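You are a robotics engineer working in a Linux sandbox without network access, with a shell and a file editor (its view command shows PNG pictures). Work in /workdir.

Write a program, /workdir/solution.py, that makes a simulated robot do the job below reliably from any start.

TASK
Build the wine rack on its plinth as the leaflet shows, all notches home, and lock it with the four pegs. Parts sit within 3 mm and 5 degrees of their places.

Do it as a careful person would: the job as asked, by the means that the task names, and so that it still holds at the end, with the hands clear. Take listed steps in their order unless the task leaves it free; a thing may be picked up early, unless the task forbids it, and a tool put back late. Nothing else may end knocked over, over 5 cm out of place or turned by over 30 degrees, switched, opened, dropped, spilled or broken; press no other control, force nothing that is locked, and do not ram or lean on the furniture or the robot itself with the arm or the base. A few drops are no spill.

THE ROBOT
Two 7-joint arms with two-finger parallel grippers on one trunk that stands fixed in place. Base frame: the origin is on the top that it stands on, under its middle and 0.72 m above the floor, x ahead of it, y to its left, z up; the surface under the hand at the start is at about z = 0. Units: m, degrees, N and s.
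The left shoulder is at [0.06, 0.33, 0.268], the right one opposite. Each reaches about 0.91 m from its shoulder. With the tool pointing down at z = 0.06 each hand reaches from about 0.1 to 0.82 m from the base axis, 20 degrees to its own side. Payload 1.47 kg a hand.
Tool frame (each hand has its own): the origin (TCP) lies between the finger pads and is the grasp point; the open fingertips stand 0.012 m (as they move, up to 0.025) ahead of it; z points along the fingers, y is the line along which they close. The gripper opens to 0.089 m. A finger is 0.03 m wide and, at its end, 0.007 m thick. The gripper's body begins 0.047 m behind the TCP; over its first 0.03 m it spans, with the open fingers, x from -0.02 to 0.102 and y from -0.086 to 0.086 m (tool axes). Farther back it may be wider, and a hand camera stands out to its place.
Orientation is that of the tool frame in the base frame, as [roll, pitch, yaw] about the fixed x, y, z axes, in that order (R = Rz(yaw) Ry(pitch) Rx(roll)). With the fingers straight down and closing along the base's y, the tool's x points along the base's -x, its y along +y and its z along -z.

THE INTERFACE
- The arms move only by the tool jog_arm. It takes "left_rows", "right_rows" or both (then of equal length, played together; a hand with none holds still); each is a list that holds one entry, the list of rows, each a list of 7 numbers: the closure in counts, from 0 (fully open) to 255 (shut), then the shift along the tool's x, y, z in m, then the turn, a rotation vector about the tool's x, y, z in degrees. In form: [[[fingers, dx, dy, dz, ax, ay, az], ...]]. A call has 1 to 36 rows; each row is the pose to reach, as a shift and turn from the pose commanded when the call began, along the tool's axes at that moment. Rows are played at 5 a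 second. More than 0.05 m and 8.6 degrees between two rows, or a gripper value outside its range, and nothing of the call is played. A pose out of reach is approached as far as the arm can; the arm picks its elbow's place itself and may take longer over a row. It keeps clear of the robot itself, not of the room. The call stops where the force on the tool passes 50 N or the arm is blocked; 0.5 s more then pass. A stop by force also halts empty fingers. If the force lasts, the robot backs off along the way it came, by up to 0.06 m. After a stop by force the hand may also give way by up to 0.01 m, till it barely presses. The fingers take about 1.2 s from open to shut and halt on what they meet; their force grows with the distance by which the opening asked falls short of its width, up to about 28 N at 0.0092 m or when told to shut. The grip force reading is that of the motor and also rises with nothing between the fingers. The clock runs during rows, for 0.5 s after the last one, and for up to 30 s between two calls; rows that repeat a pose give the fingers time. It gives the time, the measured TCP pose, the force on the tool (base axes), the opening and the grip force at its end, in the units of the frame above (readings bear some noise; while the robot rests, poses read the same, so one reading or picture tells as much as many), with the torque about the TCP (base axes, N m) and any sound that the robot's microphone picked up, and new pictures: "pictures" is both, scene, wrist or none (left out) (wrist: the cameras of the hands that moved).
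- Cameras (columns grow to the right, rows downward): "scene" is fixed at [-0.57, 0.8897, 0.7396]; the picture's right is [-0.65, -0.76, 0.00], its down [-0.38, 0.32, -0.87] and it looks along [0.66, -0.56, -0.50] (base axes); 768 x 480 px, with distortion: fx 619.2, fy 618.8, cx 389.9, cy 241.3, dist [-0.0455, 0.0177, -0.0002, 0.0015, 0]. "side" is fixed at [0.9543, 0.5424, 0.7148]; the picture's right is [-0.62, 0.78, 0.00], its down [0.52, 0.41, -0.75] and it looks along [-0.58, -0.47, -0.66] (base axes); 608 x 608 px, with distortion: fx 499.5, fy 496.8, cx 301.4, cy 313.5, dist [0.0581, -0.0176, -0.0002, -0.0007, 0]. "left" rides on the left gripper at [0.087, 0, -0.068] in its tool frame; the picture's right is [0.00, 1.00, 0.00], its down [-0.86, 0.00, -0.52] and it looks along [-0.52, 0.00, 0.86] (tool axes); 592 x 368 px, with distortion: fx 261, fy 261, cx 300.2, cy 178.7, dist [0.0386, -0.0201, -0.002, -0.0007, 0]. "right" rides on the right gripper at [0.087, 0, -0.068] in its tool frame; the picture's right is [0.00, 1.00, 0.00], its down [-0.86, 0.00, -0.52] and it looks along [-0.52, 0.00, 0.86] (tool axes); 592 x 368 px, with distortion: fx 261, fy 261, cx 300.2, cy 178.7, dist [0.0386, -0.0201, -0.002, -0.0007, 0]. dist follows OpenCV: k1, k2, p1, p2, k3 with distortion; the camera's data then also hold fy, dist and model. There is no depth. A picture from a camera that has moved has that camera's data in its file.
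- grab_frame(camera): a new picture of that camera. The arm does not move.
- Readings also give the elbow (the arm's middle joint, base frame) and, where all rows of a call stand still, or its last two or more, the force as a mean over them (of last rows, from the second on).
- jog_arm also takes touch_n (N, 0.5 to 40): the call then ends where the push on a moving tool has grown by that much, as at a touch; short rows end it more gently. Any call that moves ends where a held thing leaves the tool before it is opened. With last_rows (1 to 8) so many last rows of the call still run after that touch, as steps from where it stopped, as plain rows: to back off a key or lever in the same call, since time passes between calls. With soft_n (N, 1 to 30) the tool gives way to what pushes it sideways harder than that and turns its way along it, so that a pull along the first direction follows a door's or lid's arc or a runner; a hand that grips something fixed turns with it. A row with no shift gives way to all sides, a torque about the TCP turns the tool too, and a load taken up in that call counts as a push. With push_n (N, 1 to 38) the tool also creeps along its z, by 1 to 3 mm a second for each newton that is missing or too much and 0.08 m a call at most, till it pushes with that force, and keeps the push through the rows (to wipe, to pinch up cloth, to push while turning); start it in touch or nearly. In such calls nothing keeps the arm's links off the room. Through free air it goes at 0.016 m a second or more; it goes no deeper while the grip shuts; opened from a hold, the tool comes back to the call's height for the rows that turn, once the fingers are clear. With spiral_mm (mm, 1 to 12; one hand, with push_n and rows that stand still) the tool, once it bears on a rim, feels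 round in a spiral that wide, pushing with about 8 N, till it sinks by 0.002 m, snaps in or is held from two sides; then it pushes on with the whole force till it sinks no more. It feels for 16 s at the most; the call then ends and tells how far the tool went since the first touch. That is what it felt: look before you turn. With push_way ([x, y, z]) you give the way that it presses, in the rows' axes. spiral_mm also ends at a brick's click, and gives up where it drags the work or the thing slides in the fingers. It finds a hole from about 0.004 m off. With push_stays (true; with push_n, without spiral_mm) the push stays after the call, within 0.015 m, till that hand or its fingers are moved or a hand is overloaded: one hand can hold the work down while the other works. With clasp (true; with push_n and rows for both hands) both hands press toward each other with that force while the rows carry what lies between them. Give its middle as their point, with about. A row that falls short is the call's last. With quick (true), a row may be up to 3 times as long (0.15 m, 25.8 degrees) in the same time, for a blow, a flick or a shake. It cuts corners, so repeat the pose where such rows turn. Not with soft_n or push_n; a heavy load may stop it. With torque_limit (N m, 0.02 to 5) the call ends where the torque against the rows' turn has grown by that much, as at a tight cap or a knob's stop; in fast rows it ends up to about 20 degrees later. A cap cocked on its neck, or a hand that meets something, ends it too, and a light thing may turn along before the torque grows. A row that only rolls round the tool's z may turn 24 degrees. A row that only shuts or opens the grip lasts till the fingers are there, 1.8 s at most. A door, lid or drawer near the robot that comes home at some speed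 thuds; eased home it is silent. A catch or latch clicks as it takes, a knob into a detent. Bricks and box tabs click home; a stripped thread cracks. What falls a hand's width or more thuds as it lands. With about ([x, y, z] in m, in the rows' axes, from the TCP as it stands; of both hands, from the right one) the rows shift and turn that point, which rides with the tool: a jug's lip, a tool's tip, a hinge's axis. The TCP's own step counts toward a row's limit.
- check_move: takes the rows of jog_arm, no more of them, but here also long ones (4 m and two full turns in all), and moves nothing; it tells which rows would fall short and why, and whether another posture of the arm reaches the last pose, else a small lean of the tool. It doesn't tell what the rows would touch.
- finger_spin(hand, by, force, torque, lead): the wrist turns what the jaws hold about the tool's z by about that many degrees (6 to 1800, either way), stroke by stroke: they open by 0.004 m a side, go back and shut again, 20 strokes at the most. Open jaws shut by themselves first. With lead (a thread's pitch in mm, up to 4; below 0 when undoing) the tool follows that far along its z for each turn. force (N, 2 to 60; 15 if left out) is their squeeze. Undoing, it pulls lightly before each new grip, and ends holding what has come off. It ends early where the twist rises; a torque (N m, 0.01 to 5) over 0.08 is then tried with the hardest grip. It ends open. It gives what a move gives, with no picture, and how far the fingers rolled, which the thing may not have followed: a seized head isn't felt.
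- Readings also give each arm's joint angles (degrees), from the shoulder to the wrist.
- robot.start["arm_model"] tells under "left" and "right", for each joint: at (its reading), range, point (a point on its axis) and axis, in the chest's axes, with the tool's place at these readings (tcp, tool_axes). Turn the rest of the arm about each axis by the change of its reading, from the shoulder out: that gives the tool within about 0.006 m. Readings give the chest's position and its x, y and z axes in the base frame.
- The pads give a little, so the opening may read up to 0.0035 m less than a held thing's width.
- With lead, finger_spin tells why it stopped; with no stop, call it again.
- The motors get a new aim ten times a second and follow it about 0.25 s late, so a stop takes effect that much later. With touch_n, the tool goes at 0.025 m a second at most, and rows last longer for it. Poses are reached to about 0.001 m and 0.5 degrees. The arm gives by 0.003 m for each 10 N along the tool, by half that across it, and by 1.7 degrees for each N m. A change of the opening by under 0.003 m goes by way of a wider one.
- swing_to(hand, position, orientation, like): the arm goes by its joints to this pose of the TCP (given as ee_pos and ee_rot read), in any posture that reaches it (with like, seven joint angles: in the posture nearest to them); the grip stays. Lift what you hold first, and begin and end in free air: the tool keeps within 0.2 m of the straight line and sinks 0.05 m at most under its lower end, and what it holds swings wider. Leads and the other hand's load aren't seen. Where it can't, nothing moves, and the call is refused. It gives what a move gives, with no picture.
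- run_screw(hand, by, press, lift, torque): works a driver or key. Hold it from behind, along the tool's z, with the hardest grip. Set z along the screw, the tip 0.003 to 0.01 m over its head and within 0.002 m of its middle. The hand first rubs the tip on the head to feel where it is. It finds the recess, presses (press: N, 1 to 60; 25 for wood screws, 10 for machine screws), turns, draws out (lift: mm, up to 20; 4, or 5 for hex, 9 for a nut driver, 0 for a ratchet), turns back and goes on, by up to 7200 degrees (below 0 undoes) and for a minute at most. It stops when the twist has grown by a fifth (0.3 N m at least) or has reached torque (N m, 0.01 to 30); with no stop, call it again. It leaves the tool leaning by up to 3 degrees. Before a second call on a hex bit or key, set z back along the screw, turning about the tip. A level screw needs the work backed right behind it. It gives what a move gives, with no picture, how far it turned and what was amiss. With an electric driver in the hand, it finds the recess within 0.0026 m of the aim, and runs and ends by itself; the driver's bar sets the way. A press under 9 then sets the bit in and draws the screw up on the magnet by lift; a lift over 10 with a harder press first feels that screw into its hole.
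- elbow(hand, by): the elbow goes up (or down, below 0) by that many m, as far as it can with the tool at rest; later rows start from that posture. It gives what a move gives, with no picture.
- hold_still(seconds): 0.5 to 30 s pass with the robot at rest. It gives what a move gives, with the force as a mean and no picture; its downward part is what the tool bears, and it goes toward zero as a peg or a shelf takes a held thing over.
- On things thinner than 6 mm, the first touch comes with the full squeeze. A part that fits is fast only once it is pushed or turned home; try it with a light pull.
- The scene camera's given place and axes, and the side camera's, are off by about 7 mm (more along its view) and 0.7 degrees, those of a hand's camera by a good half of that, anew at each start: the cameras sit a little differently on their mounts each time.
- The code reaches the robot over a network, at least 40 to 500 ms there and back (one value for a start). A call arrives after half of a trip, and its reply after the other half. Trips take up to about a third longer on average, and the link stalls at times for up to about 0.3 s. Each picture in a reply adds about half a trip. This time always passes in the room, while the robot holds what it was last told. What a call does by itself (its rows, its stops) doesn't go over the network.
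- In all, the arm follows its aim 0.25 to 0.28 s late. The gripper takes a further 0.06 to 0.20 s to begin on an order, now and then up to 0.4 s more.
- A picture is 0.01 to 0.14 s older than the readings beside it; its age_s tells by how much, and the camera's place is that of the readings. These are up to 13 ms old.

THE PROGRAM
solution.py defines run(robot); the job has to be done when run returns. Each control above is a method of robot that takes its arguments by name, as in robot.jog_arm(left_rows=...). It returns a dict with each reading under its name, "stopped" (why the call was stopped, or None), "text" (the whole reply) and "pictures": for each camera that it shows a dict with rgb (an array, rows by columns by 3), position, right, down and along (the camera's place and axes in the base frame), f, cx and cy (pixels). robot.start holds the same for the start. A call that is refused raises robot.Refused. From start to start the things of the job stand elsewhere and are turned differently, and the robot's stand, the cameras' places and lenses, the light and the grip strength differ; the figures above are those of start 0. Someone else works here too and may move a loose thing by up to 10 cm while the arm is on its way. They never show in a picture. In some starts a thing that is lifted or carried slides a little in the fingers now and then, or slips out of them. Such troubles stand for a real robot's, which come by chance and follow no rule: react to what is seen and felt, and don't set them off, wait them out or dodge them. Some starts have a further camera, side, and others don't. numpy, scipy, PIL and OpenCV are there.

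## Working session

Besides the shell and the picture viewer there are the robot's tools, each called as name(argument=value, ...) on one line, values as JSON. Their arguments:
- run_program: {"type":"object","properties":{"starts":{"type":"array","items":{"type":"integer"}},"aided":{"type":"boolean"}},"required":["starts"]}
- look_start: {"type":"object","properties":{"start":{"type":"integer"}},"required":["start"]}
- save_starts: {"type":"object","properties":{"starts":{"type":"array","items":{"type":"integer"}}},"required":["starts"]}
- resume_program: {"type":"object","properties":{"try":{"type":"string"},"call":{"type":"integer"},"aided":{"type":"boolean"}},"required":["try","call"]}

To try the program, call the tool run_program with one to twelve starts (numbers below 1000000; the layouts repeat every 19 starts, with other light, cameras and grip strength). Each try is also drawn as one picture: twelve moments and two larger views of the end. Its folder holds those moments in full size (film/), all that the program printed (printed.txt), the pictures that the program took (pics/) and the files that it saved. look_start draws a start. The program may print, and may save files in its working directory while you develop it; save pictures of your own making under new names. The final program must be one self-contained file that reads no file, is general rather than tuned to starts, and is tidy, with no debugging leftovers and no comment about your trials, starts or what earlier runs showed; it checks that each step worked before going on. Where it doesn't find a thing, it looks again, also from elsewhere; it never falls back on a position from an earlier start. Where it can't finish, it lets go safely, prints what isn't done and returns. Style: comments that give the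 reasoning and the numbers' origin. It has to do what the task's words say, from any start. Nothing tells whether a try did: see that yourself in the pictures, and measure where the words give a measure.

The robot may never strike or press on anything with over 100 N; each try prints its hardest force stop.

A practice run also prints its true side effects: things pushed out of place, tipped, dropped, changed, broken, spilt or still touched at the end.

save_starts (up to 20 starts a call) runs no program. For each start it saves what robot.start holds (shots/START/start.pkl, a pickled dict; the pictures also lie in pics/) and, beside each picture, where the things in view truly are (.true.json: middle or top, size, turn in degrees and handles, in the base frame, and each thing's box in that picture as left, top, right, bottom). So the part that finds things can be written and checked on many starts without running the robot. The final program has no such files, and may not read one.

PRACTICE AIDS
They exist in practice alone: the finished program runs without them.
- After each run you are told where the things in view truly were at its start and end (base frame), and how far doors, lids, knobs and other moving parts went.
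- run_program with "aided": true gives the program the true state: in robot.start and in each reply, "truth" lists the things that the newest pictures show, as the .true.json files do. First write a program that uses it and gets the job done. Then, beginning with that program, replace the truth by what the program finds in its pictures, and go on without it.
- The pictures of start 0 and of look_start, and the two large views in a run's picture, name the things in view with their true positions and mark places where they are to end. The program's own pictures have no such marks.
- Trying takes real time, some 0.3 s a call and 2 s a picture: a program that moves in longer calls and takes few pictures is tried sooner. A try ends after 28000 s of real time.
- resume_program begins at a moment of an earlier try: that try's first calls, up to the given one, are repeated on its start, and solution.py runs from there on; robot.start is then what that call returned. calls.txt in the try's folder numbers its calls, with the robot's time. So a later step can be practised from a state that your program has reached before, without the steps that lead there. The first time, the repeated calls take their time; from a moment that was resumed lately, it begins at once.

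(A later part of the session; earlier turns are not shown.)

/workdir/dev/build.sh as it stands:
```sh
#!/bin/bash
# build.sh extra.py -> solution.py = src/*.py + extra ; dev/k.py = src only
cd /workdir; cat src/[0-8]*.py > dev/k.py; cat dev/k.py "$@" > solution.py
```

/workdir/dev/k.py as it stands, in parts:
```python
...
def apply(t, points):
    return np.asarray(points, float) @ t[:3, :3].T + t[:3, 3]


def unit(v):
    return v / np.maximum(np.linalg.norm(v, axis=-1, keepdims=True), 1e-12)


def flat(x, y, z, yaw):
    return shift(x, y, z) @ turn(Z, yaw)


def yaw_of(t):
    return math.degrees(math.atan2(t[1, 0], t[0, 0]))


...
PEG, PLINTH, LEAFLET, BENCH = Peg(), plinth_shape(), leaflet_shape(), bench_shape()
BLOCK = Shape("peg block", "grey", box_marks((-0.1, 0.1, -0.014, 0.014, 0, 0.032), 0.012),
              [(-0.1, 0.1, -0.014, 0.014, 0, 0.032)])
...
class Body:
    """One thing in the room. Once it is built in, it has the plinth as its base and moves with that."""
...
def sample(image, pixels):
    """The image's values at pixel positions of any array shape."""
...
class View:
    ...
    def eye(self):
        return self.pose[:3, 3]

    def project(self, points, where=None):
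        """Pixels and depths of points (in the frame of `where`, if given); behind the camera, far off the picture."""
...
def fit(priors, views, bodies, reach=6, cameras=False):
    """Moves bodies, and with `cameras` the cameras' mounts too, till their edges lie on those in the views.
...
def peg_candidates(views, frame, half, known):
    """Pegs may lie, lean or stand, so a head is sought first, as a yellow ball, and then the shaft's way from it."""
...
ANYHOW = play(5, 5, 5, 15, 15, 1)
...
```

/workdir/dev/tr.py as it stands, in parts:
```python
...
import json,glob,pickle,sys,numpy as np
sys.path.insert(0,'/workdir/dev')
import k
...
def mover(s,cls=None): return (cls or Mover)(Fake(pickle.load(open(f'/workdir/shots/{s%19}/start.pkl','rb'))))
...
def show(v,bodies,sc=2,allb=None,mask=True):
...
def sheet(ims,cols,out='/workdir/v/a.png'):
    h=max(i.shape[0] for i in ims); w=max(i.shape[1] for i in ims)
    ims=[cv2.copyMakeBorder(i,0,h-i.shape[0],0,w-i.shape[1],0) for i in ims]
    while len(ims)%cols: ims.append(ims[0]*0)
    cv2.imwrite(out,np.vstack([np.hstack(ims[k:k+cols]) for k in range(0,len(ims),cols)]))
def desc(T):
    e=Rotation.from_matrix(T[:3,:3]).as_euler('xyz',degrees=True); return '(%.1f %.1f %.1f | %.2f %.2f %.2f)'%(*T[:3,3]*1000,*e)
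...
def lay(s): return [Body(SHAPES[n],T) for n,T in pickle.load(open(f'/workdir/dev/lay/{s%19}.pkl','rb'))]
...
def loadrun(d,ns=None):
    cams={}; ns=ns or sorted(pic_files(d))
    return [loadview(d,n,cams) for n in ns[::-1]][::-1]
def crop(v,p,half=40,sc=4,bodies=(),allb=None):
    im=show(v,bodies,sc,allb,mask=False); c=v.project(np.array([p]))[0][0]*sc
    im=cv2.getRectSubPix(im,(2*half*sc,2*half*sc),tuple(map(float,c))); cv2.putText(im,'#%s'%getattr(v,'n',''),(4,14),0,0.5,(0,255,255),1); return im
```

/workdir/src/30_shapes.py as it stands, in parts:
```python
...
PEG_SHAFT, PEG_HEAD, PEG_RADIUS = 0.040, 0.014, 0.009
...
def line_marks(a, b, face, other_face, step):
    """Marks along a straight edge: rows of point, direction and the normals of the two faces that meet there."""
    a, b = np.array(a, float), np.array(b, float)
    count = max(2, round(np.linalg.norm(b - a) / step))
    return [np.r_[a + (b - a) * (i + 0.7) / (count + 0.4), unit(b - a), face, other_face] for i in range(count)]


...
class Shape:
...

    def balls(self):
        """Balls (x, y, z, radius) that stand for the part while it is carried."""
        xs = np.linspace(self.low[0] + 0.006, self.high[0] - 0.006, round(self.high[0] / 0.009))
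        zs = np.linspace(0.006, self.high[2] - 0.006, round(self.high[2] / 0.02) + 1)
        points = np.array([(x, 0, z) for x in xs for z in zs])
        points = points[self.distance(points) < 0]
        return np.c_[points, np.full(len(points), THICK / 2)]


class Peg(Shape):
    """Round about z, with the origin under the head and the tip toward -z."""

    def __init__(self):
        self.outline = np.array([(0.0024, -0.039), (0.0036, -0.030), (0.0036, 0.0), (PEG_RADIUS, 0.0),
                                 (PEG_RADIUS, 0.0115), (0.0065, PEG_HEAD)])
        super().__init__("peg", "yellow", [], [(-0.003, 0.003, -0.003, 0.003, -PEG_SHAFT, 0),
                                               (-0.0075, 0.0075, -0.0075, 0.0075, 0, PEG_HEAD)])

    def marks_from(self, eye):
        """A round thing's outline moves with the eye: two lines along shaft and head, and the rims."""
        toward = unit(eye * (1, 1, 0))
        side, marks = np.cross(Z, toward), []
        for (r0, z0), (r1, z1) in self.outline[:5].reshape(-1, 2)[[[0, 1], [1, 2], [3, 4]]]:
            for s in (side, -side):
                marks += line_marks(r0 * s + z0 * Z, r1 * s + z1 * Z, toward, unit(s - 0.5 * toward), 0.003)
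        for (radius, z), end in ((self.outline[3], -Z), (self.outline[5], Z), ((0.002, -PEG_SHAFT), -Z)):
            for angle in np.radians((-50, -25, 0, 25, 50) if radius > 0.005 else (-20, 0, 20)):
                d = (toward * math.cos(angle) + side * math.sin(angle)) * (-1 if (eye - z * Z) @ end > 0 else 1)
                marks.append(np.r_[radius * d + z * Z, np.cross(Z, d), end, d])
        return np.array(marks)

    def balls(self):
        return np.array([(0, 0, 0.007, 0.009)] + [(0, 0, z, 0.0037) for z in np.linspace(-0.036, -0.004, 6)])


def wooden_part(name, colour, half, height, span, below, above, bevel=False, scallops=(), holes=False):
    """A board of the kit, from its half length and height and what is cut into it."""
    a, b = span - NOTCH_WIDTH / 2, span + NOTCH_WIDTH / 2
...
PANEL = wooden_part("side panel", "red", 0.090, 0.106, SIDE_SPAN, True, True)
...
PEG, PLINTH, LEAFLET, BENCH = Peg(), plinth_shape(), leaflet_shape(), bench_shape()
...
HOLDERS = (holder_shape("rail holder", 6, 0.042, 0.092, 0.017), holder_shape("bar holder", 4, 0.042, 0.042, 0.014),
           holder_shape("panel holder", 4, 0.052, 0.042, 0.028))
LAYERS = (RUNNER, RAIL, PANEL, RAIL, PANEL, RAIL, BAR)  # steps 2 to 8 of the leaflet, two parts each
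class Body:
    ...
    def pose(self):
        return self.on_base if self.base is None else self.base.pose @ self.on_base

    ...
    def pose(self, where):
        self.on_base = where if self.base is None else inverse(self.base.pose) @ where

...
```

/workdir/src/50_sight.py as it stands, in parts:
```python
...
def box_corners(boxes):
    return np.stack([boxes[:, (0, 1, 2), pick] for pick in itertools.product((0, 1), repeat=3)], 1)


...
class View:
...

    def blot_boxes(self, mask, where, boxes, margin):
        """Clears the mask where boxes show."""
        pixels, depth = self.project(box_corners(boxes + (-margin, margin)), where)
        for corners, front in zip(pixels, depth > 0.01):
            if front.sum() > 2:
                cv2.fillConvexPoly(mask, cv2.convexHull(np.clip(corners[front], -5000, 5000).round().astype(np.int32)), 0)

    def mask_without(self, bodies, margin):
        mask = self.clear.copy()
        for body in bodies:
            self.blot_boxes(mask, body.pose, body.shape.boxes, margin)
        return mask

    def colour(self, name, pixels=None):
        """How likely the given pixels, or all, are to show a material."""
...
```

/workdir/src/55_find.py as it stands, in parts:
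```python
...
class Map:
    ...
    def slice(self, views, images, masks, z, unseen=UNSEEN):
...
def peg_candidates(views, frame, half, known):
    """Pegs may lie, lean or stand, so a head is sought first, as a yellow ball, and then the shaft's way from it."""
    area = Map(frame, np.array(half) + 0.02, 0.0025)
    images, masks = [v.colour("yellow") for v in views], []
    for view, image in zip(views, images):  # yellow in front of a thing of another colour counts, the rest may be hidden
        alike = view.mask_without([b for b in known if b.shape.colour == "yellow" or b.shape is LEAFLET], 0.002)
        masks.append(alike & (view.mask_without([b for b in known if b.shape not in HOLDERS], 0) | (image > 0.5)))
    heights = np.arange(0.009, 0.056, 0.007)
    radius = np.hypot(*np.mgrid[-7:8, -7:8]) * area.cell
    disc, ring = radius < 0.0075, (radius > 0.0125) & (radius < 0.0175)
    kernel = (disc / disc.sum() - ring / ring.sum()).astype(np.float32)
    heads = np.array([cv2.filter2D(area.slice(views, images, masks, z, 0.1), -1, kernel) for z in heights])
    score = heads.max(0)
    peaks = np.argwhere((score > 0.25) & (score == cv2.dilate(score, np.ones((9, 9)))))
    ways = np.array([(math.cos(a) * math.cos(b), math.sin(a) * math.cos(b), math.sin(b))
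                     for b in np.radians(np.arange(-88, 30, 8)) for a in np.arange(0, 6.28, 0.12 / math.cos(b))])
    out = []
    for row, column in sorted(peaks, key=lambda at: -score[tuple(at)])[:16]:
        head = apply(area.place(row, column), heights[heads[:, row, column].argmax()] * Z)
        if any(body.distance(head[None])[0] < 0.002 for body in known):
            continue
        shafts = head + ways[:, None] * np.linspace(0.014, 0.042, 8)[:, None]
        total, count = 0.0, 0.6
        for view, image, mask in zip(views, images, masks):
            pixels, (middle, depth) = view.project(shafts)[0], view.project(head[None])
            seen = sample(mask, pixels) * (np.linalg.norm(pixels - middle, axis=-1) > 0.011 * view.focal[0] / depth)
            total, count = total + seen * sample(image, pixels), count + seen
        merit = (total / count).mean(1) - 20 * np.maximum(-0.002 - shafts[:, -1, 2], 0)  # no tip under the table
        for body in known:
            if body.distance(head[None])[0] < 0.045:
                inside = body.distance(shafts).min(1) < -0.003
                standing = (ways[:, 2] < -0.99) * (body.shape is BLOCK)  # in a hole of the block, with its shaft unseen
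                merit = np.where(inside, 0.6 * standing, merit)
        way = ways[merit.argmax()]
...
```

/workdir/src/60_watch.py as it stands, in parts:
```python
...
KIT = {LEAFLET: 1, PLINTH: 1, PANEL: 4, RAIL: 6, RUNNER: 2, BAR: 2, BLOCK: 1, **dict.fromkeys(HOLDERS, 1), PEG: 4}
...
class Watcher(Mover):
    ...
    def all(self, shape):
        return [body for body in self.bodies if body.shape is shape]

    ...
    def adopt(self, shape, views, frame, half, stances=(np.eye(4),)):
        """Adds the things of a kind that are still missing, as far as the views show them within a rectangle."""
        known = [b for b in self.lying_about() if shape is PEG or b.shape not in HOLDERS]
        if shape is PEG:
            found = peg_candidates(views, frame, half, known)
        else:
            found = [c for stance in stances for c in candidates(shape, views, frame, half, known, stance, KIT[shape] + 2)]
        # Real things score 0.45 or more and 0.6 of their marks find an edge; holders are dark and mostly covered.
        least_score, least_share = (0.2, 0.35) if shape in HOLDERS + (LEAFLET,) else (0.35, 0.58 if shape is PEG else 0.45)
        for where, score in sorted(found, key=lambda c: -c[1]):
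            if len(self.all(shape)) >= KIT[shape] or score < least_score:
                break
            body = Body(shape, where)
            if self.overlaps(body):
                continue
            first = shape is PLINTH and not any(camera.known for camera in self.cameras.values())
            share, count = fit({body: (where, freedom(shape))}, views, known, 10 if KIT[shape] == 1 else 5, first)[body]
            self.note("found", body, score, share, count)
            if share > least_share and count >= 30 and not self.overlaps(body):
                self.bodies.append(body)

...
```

```bash
cd /workdir; python - <<'E'
s=open('src/30_shapes.py').read()
i=s.index('class Peg(Shape)'); j=s.index('    def balls(self):',i)
s=s[:i]+'''class Peg(Shape):
    """Round about z, with the origin under the head and the tip toward -z."""

    OUTLINE = np.array([(0, -0.0395), (0.0024, -0.0395), (0.0036, -0.030), (0.0036, 0), (PEG_RADIUS, 0),
                        (PEG_RADIUS, 0.0115), (0.0065, PEG_HEAD), (0, PEG_HEAD)])  # radius and height

    def __init__(self):
        head = [(-x, x, -y, y, 0, z) for x, y, z in ((0.0084, 0.0032, 0.0115), (0.0032, 0.0084, 0.0115),
                                                     (0.0063, 0.0063, 0.0115), (0.0046, 0.0046, PEG_HEAD))]
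        super().__init__("peg", "yellow", [], [(-0.0025, 0.0025, -0.0025, 0.0025, -PEG_SHAFT, 0)] + head)

    def marks_from(self, eye):
        """A round thing's outline moves with the eye: two lines along shaft and head, and stretches of the rims."""
        toward = unit(eye * (1, 1, 0))
        side, marks = np.cross(Z, toward), []
        for (r0, z0), (r1, z1) in self.OUTLINE[[[1, 2], [2, 3], [4, 5]]] * (np.linalg.norm(eye[:2]) > 0.3 * abs(eye[2])):
            for s in (side, -side) if z1 > z0 else ():
                marks += line_marks(r0 * s + z0 * Z, r1 * s + z1 * Z, toward, unit(s - 0.5 * toward), 0.003)
        normals = unit(np.diff(self.OUTLINE, axis=0)[:, ::-1] * (1, -1))
        for i in (1, 4, 5, 6):
            for angle in np.linspace(0, 2 * np.pi, 8 if i == 1 else 18, endpoint=False):
                section = np.array([toward * math.cos(angle) + side * math.sin(angle), Z])
                point, faces = self.OUTLINE[i] @ section, normals[i - 1:i + 1] @ section
                if np.prod(faces @ (eye - point)) < 0:  # one face shows and the other does not
                    marks.append(np.r_[point, np.cross(Z, section[0]), faces.ravel()])
        return np.reshape(marks, (-1, 12))

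'''+s[j:]
s=s.replace('''        for (r0, z0), (r1, z1) in self.OUTLINE[[[1, 2], [2, 3], [4, 5]]] * (np.linalg.norm(eye[:2]) > 0.3 * abs(eye[2])):
            for s in (side, -side) if z1 > z0 else ():
                marks += line_marks(r0 * s + z0 * Z, r1 * s + z1 * Z, toward, unit(s - 0.5 * toward), 0.003)
''','''        if np.linalg.norm(eye[:2]) > 0.3 * abs(eye[2]):  # seen end on, the lines shrink to nothing
            for ((r0, z0), (r1, z1)), s in itertools.product(self.OUTLINE[[[1, 2], [2, 3], [4, 5]]], (side, -side)):
                marks += line_marks(r0 * s + z0 * Z, r1 * s + z1 * Z, toward, unit(s - 0.5 * toward), 0.003)
''')
open('src/30_shapes.py','w').write(s)
s=open('src/60_watch.py').read()
s=s.replace('''        # Real things score''','''        if shape is HOLDERS[2] and self.all(PANEL):  # the panels hide most of their holder, so it is sought under them
            middle = np.mean([panel.middle for panel in self.all(PANEL)], 0)
            found.append((flat(*middle[:2], 0, yaw_of(self.all(PANEL)[0].pose) + 90), 0.3))
        # Real things score''')
s=s.replace("10 if KIT[shape] == 1 else 5, first)","5 if shape in LAYERS else 9, first)")
open('src/60_watch.py','w').write(s)
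E
dev/build.sh; python - <<'E'
import sys; sys.path.insert(0,'dev')
from tr import *
for s in range(19):
    d=glob.glob(f'runs/00[89]_start{s}')[0]; V=loadrun(d); B=lay(s)
    w=mover(s,Watcher); w.bodies=[b for b in B if b.shape not in (PEG,HOLDERS[2])]; w.bench=B[0]
    for v in V: w.cameras[v.hand]=v.camera
    n=[]; w.note=lambda *a: n.append('%.2f/%.2f'%(a[2],a[3]))
    w.adopt(HOLDERS[2],V[:16],w.bench.pose,(0.65,0.39)); print(s,'holder',len(w.all(HOLDERS[2])),n,end=' '); n.clear()
    w.adopt(PEG,V[:22],w.bench.pose,(0.65,0.39))
    print(len(w.all(PEG)),n,['%.0f/%.0f'%(b.pose[2,3]*1e3,np.degrees(np.arccos(b.pose[2,2]))) for b in w.all(PEG)])
    pickle.dump([(b.shape.name,b.pose) for b in w.bodies],open(f'dev/lay/{s}.pkl','wb'))
E
```

```text
0 holder 1 ['0.36/0.56'] 4 ['0.80/0.65', '0.77/0.67', '0.75/0.65', '0.71/0.67'] ['9/83', '8/85', '9/83', '8/81']
1 holder 1 ['0.30/0.50'] 4 ['0.83/0.64', '0.80/0.68', '0.71/0.63', '0.58/0.67'] ['9/85', '9/86', '8/85', '17/82']
2 holder 1 ['0.43/0.55'] 4 ['0.82/0.68', '0.77/0.68', '0.75/0.66', '0.73/0.70'] ['9/83', '8/85', '9/84', '8/85']
3 holder 1 ['0.30/0.62'] 4 ['0.81/0.68', '0.80/0.71', '0.77/0.70', '0.74/0.68'] ['8/87', '9/83', '9/85', '9/83']
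4 holder 1 ['0.54/0.60'] 4 ['0.77/0.66', '0.77/0.74', '0.73/0.74', '0.70/0.62'] ['8/83', '15/82', '8/84', '10/83']
5 holder 1 ['0.35/0.57'] 4 ['0.81/0.68', '0.79/0.65', '0.78/0.70', '0.71/0.65'] ['8/84', '8/82', '8/86', '9/81']
6 holder 1 ['0.40/0.46'] 4 ['0.76/0.67', '0.75/0.64', '0.73/0.66', '0.73/0.68'] ['9/96', '9/85', '8/87', '7/88']
7 holder 1 ['0.35/0.56'] 4 ['0.76/0.62', '0.75/0.63', '0.74/0.73', '0.73/0.67'] ['8/86', '8/84', '8/87', '7/86']
8 holder 1 ['0.30/0.56'] 4 ['0.84/0.69', '0.79/0.73', '0.76/0.66', '0.75/0.66'] ['8/84', '9/86', '8/83', '9/83']
9 holder 1 ['0.30/0.58'] 4 ['0.81/0.72', '0.79/0.73', '0.75/0.67', '0.74/0.72'] ['7/88', '7/87', '9/83', '8/84']
10 holder 1 ['0.41/0.53'] 4 ['0.78/0.64', '0.75/0.73', '0.74/0.73', '0.74/0.70'] ['8/85', '9/85', '7/85', '8/88']
11 holder 1 ['0.30/0.57'] 4 ['0.81/0.73', '0.77/0.71', '0.69/0.72', '0.64/0.65'] ['9/85', '8/84', '8/96', '8/86']
12 holder 1 ['0.34/0.55'] 4 ['0.78/0.67', '0.78/0.67', '0.70/0.65', '0.59/0.64'] ['8/82', '7/85', '8/86', '35/28']
13 holder 1 ['0.37/0.55'] 3 ['0.75/0.67', '0.72/0.66', '0.70/0.70', '0.56/0.45', '0.41/0.15', '0.37/0.28'] ['8/83', '8/82', '8/85']
14 holder 1 ['0.34/0.46'] 4 ['0.83/0.70', '0.81/0.69', '0.79/0.70', '0.74/0.72'] ['9/84', '8/84', '7/88', '8/86']
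15 holder 1 ['0.30/0.60'] 4 ['0.79/0.65', '0.78/0.68', '0.76/0.67', '0.75/0.70'] ['8/81', '8/85', '9/82', '8/86']
16 holder 1 ['0.30/0.57'] 4 ['0.79/0.65', '0.79/0.61', '0.71/0.66', '0.68/0.73'] ['8/84', '8/85', '8/82', '39/18']
17 holder 1 ['0.30/0.53'] 4 ['0.79/0.70', '0.79/0.64', '0.76/0.62', '0.75/0.71'] ['9/86', '8/88', '9/83', '9/84']
18 holder 1 ['0.40/0.57'] 4 ['0.78/0.71', '0.76/0.71', '0.76/0.70', '0.70/0.73'] ['8/86', '8/84', '8/84', '7/84']
```

```bash
cd /workdir; rm -f v/a.png; python - <<'E'
import sys; sys.path.insert(0,'dev')
from tr import *
s=13; d=glob.glob(f'runs/00[89]_start{s}')[0]; V=loadrun(d); B=lay(s)
known=[b for b in B if b.shape in KIT and b.shape is not PEG]
C=peg_candidates(V,B[0].pose,(0.65,0.39),known)
for T,sc in C[:6]:
    b=Body(PEG,T); r=fit({b:(T,ANYHOW)},V,known,9)[b]
    print('   %.2f'%sc,(T[:3,3]*1e3).round(),'t%.0f'%np.degrees(np.arccos(T[2,2])),'->',(b.pose[:3,3]*1e3).round(),'t%.0f'%np.degrees(np.arccos(b.pose[2,2])),'%.2f %d'%r)
T=flat(.2145,.076,.0455,0); b=Body(PEG,T); print(fit({b:(T,ANYHOW)},V,known,5)[b],desc(b.pose))
p=b.pose[:3,3]; ok=[v for v in V if sample(v.clear,v.project(p[None])[0])[0]>0]; ok.sort(key=lambda v:np.linalg.norm(v.eye-p))
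ims=[crop(v,p,36,4,[b],B) for v in ok[:5]]
s=16; d=glob.glob(f'runs/00[89]_start{s}')[0]; V=loadrun(d); B=lay(s)
for b in [b for b in B if b.shape is PEG][::3]:
    p=b.middle; ok=[v for v in V if sample(v.clear,v.project(p[None])[0])[0]>0]; ok.sort(key=lambda v:np.linalg.norm(v.eye-p))
    ims+=[crop(v,p,48,3,[b],B) for v in ok[:5]]
sheet(ims,5)
E
```

```text
   0.75 [198. 313.   7.] t74 -> [198. 314.   8.] t83 0.67 452
   0.72 [121. -12.   8.] t82 -> [120. -13.   8.] t82 0.66 282
   0.70 [150. 219.  14.] t74 -> [149. 219.   8.] t85 0.70 461
   0.56 [104. -23.  10.] t106 -> [ 99. -25.  -0.] t107 0.45 295
   0.52 [180. 319.   9.] t90 -> [175. 322.   6.] t96 0.38 457
   0.47 [164. 234.   8.] t82 -> [165. 236.  10.] t78 0.42 481
(0.7304127367883891, 207) (214.2 75.9 44.5 | -0.10 -1.14 -0.02)
```

View /workdir/v/a.png

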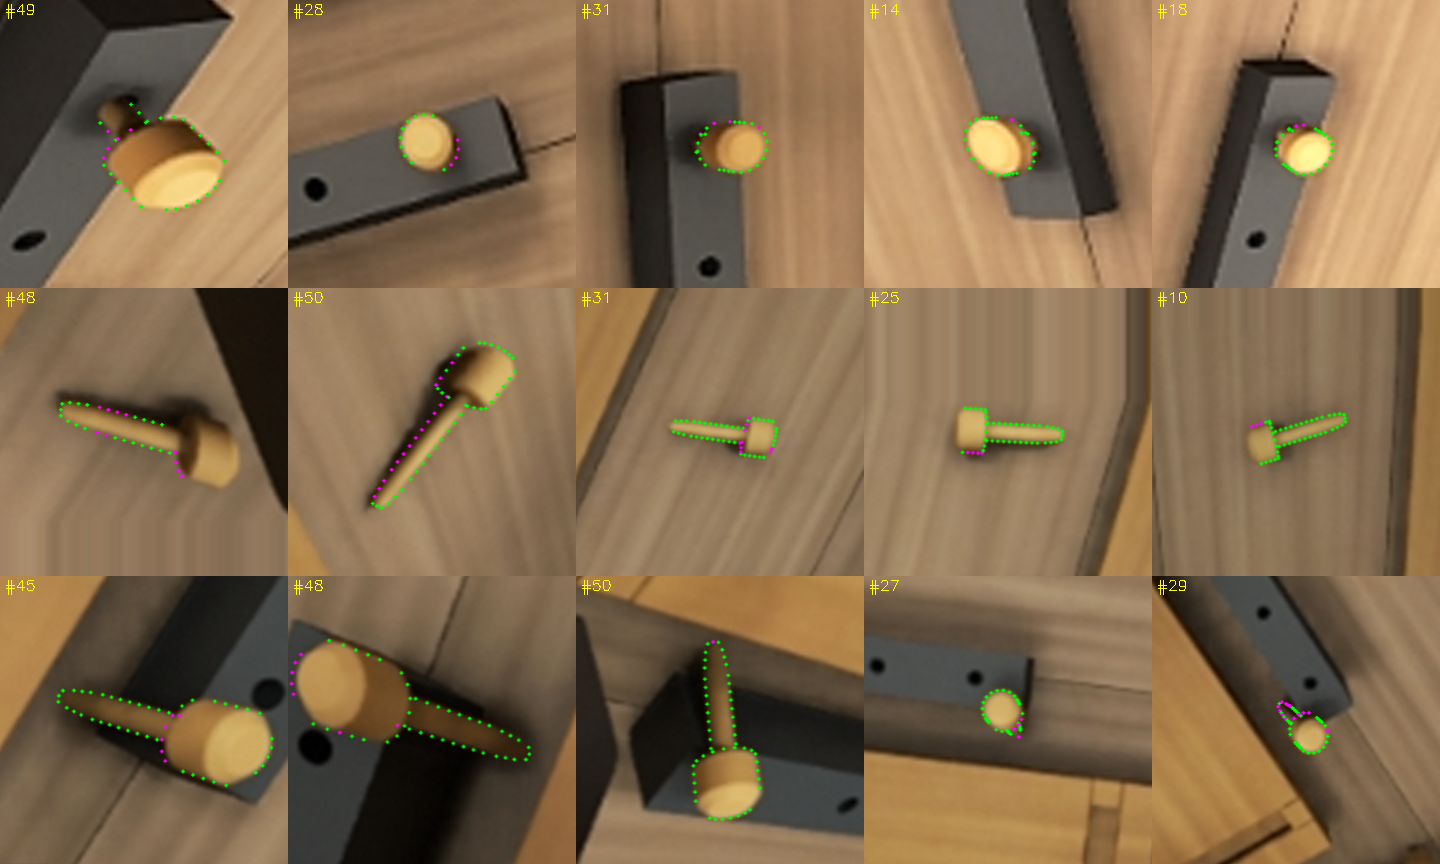

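```bash
cd /workdir; python - <<'E'
import sys; sys.path.insert(0,'dev')
from tr import *
s=13; d=glob.glob(f'runs/00[89]_start{s}')[0]; V=loadrun(d); B=lay(s)
known=[b for b in B if b.shape in KIT and b.shape is not PEG]
for n in (16,22):
  C=peg_candidates(V[:n],B[0].pose,(0.65,0.39),known)
  print(n,len(C),[('%.2f'%sc,(T[:3,3]*1e3).round(),'t%.0f'%np.degrees(np.arccos(T[2,2]))) for T,sc in C if np.linalg.norm(T[:2,3]-(.214,.076))<0.04])
  C=peg_candidates(V[:n],flat(.214,.076,0,0),(0.05,0.05),known)
  print(n,len(C),[('%.2f'%sc,(T[:3,3]*1e3).round(),'t%.0f'%np.degrees(np.arccos(T[2,2]))) for T,sc in C if np.linalg.norm(T[:2,3]-(.214,.076))<0.04])
print([desc(b.pose) for b in B if b.shape is BLOCK])
E
```

```text
16 13 [('0.60', array([214.,  76.,  44.]), 't2')]
16 2 []
22 14 []
22 3 []
['(213.4 150.4 0.1 | -0.01 -0.03 -90.11)']
```

```bash
cd /workdir; python - <<'E'
s=open('src/50_sight.py').read()
s=s.replace('''    def blot_boxes(self, mask, where, boxes, margin):
        """Clears the mask where boxes show."""
        pixels, depth = self.project(box_corners(boxes + (-margin, margin)), where)
''','''    def blot_boxes(self, mask, where, boxes, margin, above=-np.inf):
        """Clears the mask where boxes show, or only what of them is above a height."""
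        corners = apply(where, box_corners(boxes + (-margin, margin)))
        pixels, depth = self.project(np.maximum(corners[corners[..., 2].max(1) > above], (-np.inf, -np.inf, above)))
''')
s=s.replace('''    def mask_without(self, bodies, margin):
        mask = self.clear.copy()
        for body in bodies:
            self.blot_boxes(mask, body.pose, body.shape.boxes, margin)
''','''    def mask_without(self, bodies, margin, above=-np.inf):
        mask = self.clear.copy()
        for body in bodies:
            self.blot_boxes(mask, body.pose, body.shape.boxes, margin, above)
''')
open('src/50_sight.py','w').write(s)
s=open('src/55_find.py').read()
i=s.index('    images, masks = [v.colour("yellow") for v in views], []'); j=s.index('    radius = np.hypot')
s=s[:i]+'''    images, heights = [v.colour("yellow") for v in views], np.arange(0.009, 0.056, 0.007)
    # A yellow thing, or the leaflet's drawing of one, misleads from any height; others hide only what is lower.
    alike = [b for b in known if b.shape.colour == "yellow" or b.shape is LEAFLET]
    masks = [v.mask_without(alike, 0.002) & [v.mask_without(known, 0, z + 0.002) for z in heights] for v in views]
'''+s[j:]
s=s.replace('''    heads = np.array([cv2.filter2D(area.slice(views, images, masks, z, 0.1), -1, kernel) for z in heights])
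''','''    heads = np.array([cv2.filter2D(area.slice(views, images, level, z, 0.1), -1, kernel)
                      for z, level in zip(heights, zip(*masks))])
''')
s=s.replace('''        total, count = 0.0, 0.6
''','''        total, count, level = 0.0, 0.6, abs(shafts[..., 2:] - heights).argmin(-1)
''')
s=s.replace('''            seen = sample(mask, pixels) * (np.linalg''','''            seen = mask.take(np.ravel_multi_index((level, *np.moveaxis(pixels + 0.5, -1, 0)[::-1].astype(int)), mask.shape, "clip"))
            seen = seen * (np.linalg''')
open('src/55_find.py','w').write(s)
E
dev/build.sh; cat > dev/refresh_lay.py <<'E'
import sys,time; sys.path.insert(0,'dev')
from tr import *
for s in range(19):
    d=glob.glob(f'runs/00[89]_start{s}')[0]; V=loadrun(d); B=lay(s)
    w=mover(s,Watcher); w.bench=B[0]
    for v in V: w.cameras[v.hand]=v.camera
    for nv in (16,22):
        w.bodies=[b for b in B if b.shape not in (PEG,)]
        n=[]; w.note=lambda *a: n.append('%.2f/%.2f'%(a[2],a[3])); t=time.time()
        w.adopt(PEG,V[:nv],w.bench.pose,(0.65,0.39))
        print(s,len(w.all(PEG)),' '.join(n),' '.join(['%.0f/%.0f'%(b.pose[2,3]*1e3,np.degrees(np.arccos(b.pose[2,2]))) for b in w.all(PEG)]),'%.1fs'%(time.time()-t),end=' | ')
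    print()
    pickle.dump([(b.shape.name,b.pose) for b in w.bodies],open(f'dev/lay/{s}.pkl','wb'))
E
python dev/refresh_lay.py
```

```text
0 4 0.80/0.66 0.79/0.66 0.75/0.72 0.72/0.72 9/85 8/85 8/88 8/85 3.5s | 0 4 0.80/0.65 0.77/0.67 0.75/0.65 0.71/0.67 9/83 8/85 9/83 8/81 4.6s | 
1 4 0.83/0.65 0.80/0.68 0.71/0.63 0.51/0.67 9/85 9/86 8/85 17/82 4.1s | 1 4 0.83/0.64 0.80/0.68 0.71/0.63 0.51/0.67 9/85 9/86 8/85 17/82 5.0s | 
2 4 0.80/0.71 0.78/0.74 0.78/0.68 0.77/0.73 9/84 8/87 9/84 8/87 4.0s | 2 4 0.82/0.68 0.77/0.68 0.75/0.66 0.73/0.70 9/83 8/85 9/84 8/85 4.3s | 
3 4 0.81/0.71 0.80/0.74 0.76/0.70 0.74/0.68 8/88 9/84 8/86 9/83 3.7s | 3 4 0.81/0.68 0.80/0.71 0.77/0.70 0.74/0.68 8/87 9/83 9/85 9/83 4.6s | 
4 4 0.80/0.74 0.78/0.69 0.73/0.74 0.71/0.62 15/82 8/84 8/84 7/85 3.6s | 4 4 0.80/0.74 0.77/0.66 0.73/0.74 0.70/0.62 15/82 8/83 8/84 10/83 4.0s | 
5 4 0.81/0.71 0.78/0.70 0.78/0.70 0.74/0.69 8/85 8/82 8/86 9/88 3.4s | 5 4 0.81/0.68 0.79/0.65 0.78/0.70 0.71/0.65 8/84 8/82 8/86 9/81 4.2s | 
6 4 0.75/0.67 0.74/0.65 0.74/0.64 0.73/0.68 9/96 8/88 9/85 7/89 4.0s | 6 4 0.75/0.67 0.75/0.64 0.73/0.66 0.73/0.68 9/96 9/85 8/87 7/88 4.6s | 
7 4 0.80/0.63 0.75/0.63 0.75/0.73 0.73/0.68 8/86 8/84 8/87 7/86 3.3s | 7 4 0.76/0.62 0.75/0.63 0.74/0.73 0.73/0.67 8/86 8/84 8/87 7/86 4.7s | 
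8 4 0.83/0.69 0.82/0.74 0.79/0.73 0.77/0.68 7/85 8/85 7/89 8/84 3.7s | 8 4 0.84/0.69 0.79/0.73 0.76/0.66 0.75/0.66 8/84 9/86 8/83 9/83 4.9s | 
9 4 0.81/0.72 0.79/0.73 0.78/0.73 0.77/0.71 7/88 7/87 8/84 8/85 3.8s | 9 4 0.81/0.72 0.79/0.73 0.75/0.67 0.74/0.72 7/88 7/87 9/83 8/84 4.7s | 
10 4 0.80/0.66 0.77/0.74 0.75/0.73 0.74/0.70 8/87 9/84 7/87 8/88 4.4s | 10 4 0.78/0.64 0.75/0.73 0.74/0.73 0.74/0.70 8/85 9/85 7/85 8/88 5.1s | 
11 4 0.80/0.72 0.75/0.72 0.64/0.63 0.62/0.72 9/85 8/83 7/82 8/95 3.7s | 11 4 0.81/0.73 0.77/0.71 0.69/0.72 0.64/0.65 9/85 8/84 8/96 8/86 4.8s | 
12 4 0.80/0.69 0.80/0.71 0.73/0.68 0.62/0.68 7/86 7/88 8/85 35/30 3.4s | 12 4 0.78/0.67 0.78/0.67 0.70/0.65 0.69/0.64 8/82 7/85 8/86 35/28 5.0s | 
13 4 0.73/0.68 0.72/0.66 0.71/0.71 0.60/0.74 8/83 7/82 8/86 44/3 3.9s | 13 4 0.75/0.67 0.72/0.66 0.70/0.70 0.60/0.72 8/83 8/82 8/85 44/0 5.1s | 
14 4 0.83/0.72 0.81/0.70 0.79/0.70 0.78/0.74 9/84 8/84 7/88 7/85 4.1s | 14 4 0.83/0.70 0.81/0.69 0.79/0.70 0.74/0.72 9/84 8/84 7/88 8/86 5.0s | 
15 4 0.80/0.70 0.79/0.69 0.78/0.71 0.75/0.70 9/83 8/87 8/84 8/86 4.2s | 15 4 0.79/0.65 0.78/0.68 0.76/0.67 0.75/0.70 8/81 8/85 9/82 8/86 5.1s | 
16 4 0.84/0.72 0.81/0.68 0.78/0.66 0.71/0.66 39/18 8/84 7/88 8/82 4.1s | 16 4 0.83/0.72 0.79/0.65 0.79/0.61 0.71/0.66 39/18 8/84 8/85 8/82 5.3s | 
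17 4 0.79/0.70 0.79/0.64 0.75/0.71 0.73/0.63 9/86 8/88 9/84 10/82 4.0s | 17 4 0.79/0.70 0.79/0.64 0.76/0.62 0.75/0.71 9/86 8/88 9/83 9/84 4.9s | 
18 4 0.79/0.70 0.78/0.70 0.76/0.71 0.70/0.73 8/84 8/86 8/84 7/84 4.1s | 18 4 0.78/0.71 0.76/0.71 0.76/0.70 0.70/0.73 8/86 8/84 8/84 7/84 5.1s | 
```

```bash
cd /workdir
python - <<'E'
import sys; sys.path.insert(0,'/workdir/dev')
from tr import *
m=mover(0); print(m.arms['left'].limits, m.arms['left'].offset, m.arms['left'].length, np.linalg.norm(m.arms['left'].upper), np.linalg.norm(m.arms['left'].fore))
E
rm -f v/a.png; python - <<'E'
import sys; sys.path.insert(0,'/workdir/dev')
from tr import *
def top(B,S=260,x0=-0.15,y0=0.85,W=1.7,H=1.25):
    im=np.full((int(H*S),int(W*S),3),255,np.uint8)
    px=lambda p:np.c_[(y0-p[:,1])*S,(H+x0-p[:,0])*S]
    col={'yellow':(40,190,230),'red':(40,60,200),'brown':(40,60,90),'grey':(150,150,150),'white':(230,210,190),'table':(215,230,240)}
    for b in sorted(B,key=lambda b:(b.shape is not BENCH,b.shape.colour!='grey',b.shape is PEG)):
        for i,c in enumerate(apply(b.pose,box_corners(b.shape.boxes))):
            cc=col[b.shape.colour] if b.shape is not PEG else (255,0,0)
            if b.shape is BENCH and i: cc=(120,200,120)
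            if b.shape is BENCH and i==3: continue
            cv2.fillConvexPoly(im,cv2.convexHull((px(c)*16).astype(np.int32)),cc,cv2.LINE_AA,4)
    for y in (.33,-.33):
        c=tuple(px(np.array([[.06,y]]))[0].astype(int).tolist()); cv2.circle(im,c,int(.055*S),(0,0,0),-1); cv2.circle(im,c,int(.71*S),(0,0,0),1)
    cv2.circle(im,tuple(px(np.array([[0,0.]]))[0].astype(int).tolist()),int(.06*S),(0,0,0),-1)
    return im
ims=[]
for s in range(19):
    im=top(lay(s)); cv2.putText(im,str(s),(5,20),0,0.7,(0,0,0),2); ims.append(im)
sheet(ims,4)
open('dev/tr.py','a').write('''
def top(B,S=260,x0=-0.15,y0=0.85,W=1.7,H=1.25):
    im=np.full((int(H*S),int(W*S),3),255,np.uint8)
    px=lambda p:np.c_[(y0-p[:,1])*S,(H+x0-p[:,0])*S]
    col={'yellow':(40,190,230),'red':(40,60,200),'brown':(40,60,90),'grey':(150,150,150),'white':(230,210,190),'table':(215,230,240)}
    for b in sorted(B,key=lambda b:(b.shape is not BENCH,b.shape.colour!='grey',b.shape is not PLINTH,b.shape is PEG)):
        for i,c in enumerate(apply(b.pose,box_corners(b.shape.boxes))):
            cc=col[b.shape.colour] if b.shape is not PEG else (255,0,0)
            if b.shape is BENCH and i: cc=(120,200,120)
            if b.shape is BENCH and i==3: continue
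            cv2.fillConvexPoly(im,cv2.convexHull((px(c)*16).astype(np.int32)),cc,cv2.LINE_AA,4)
    for y in (.33,-.33):
        c=tuple(px(np.array([[.06,y]]))[0].astype(int).tolist()); cv2.circle(im,c,int(.055*S),(0,0,0),-1); cv2.circle(im,c,int(.71*S),(0,0,0),1)
    cv2.circle(im,tuple(px(np.array([[0,0.]]))[0].astype(int).tolist()),int(.06*S),(0,0,0),-1)
    return im
''')
E
```

```text
[[-175.  175.]
 [-116.  118.]
 [-175.  175.]
 [  -3.  181.]
 [-175.  175.]
 [ -95.  178.]
 [-175.  175.]] -0.07605026507491208 0.24678539263236954 0.2977178658925804 0.35109592706267606
```

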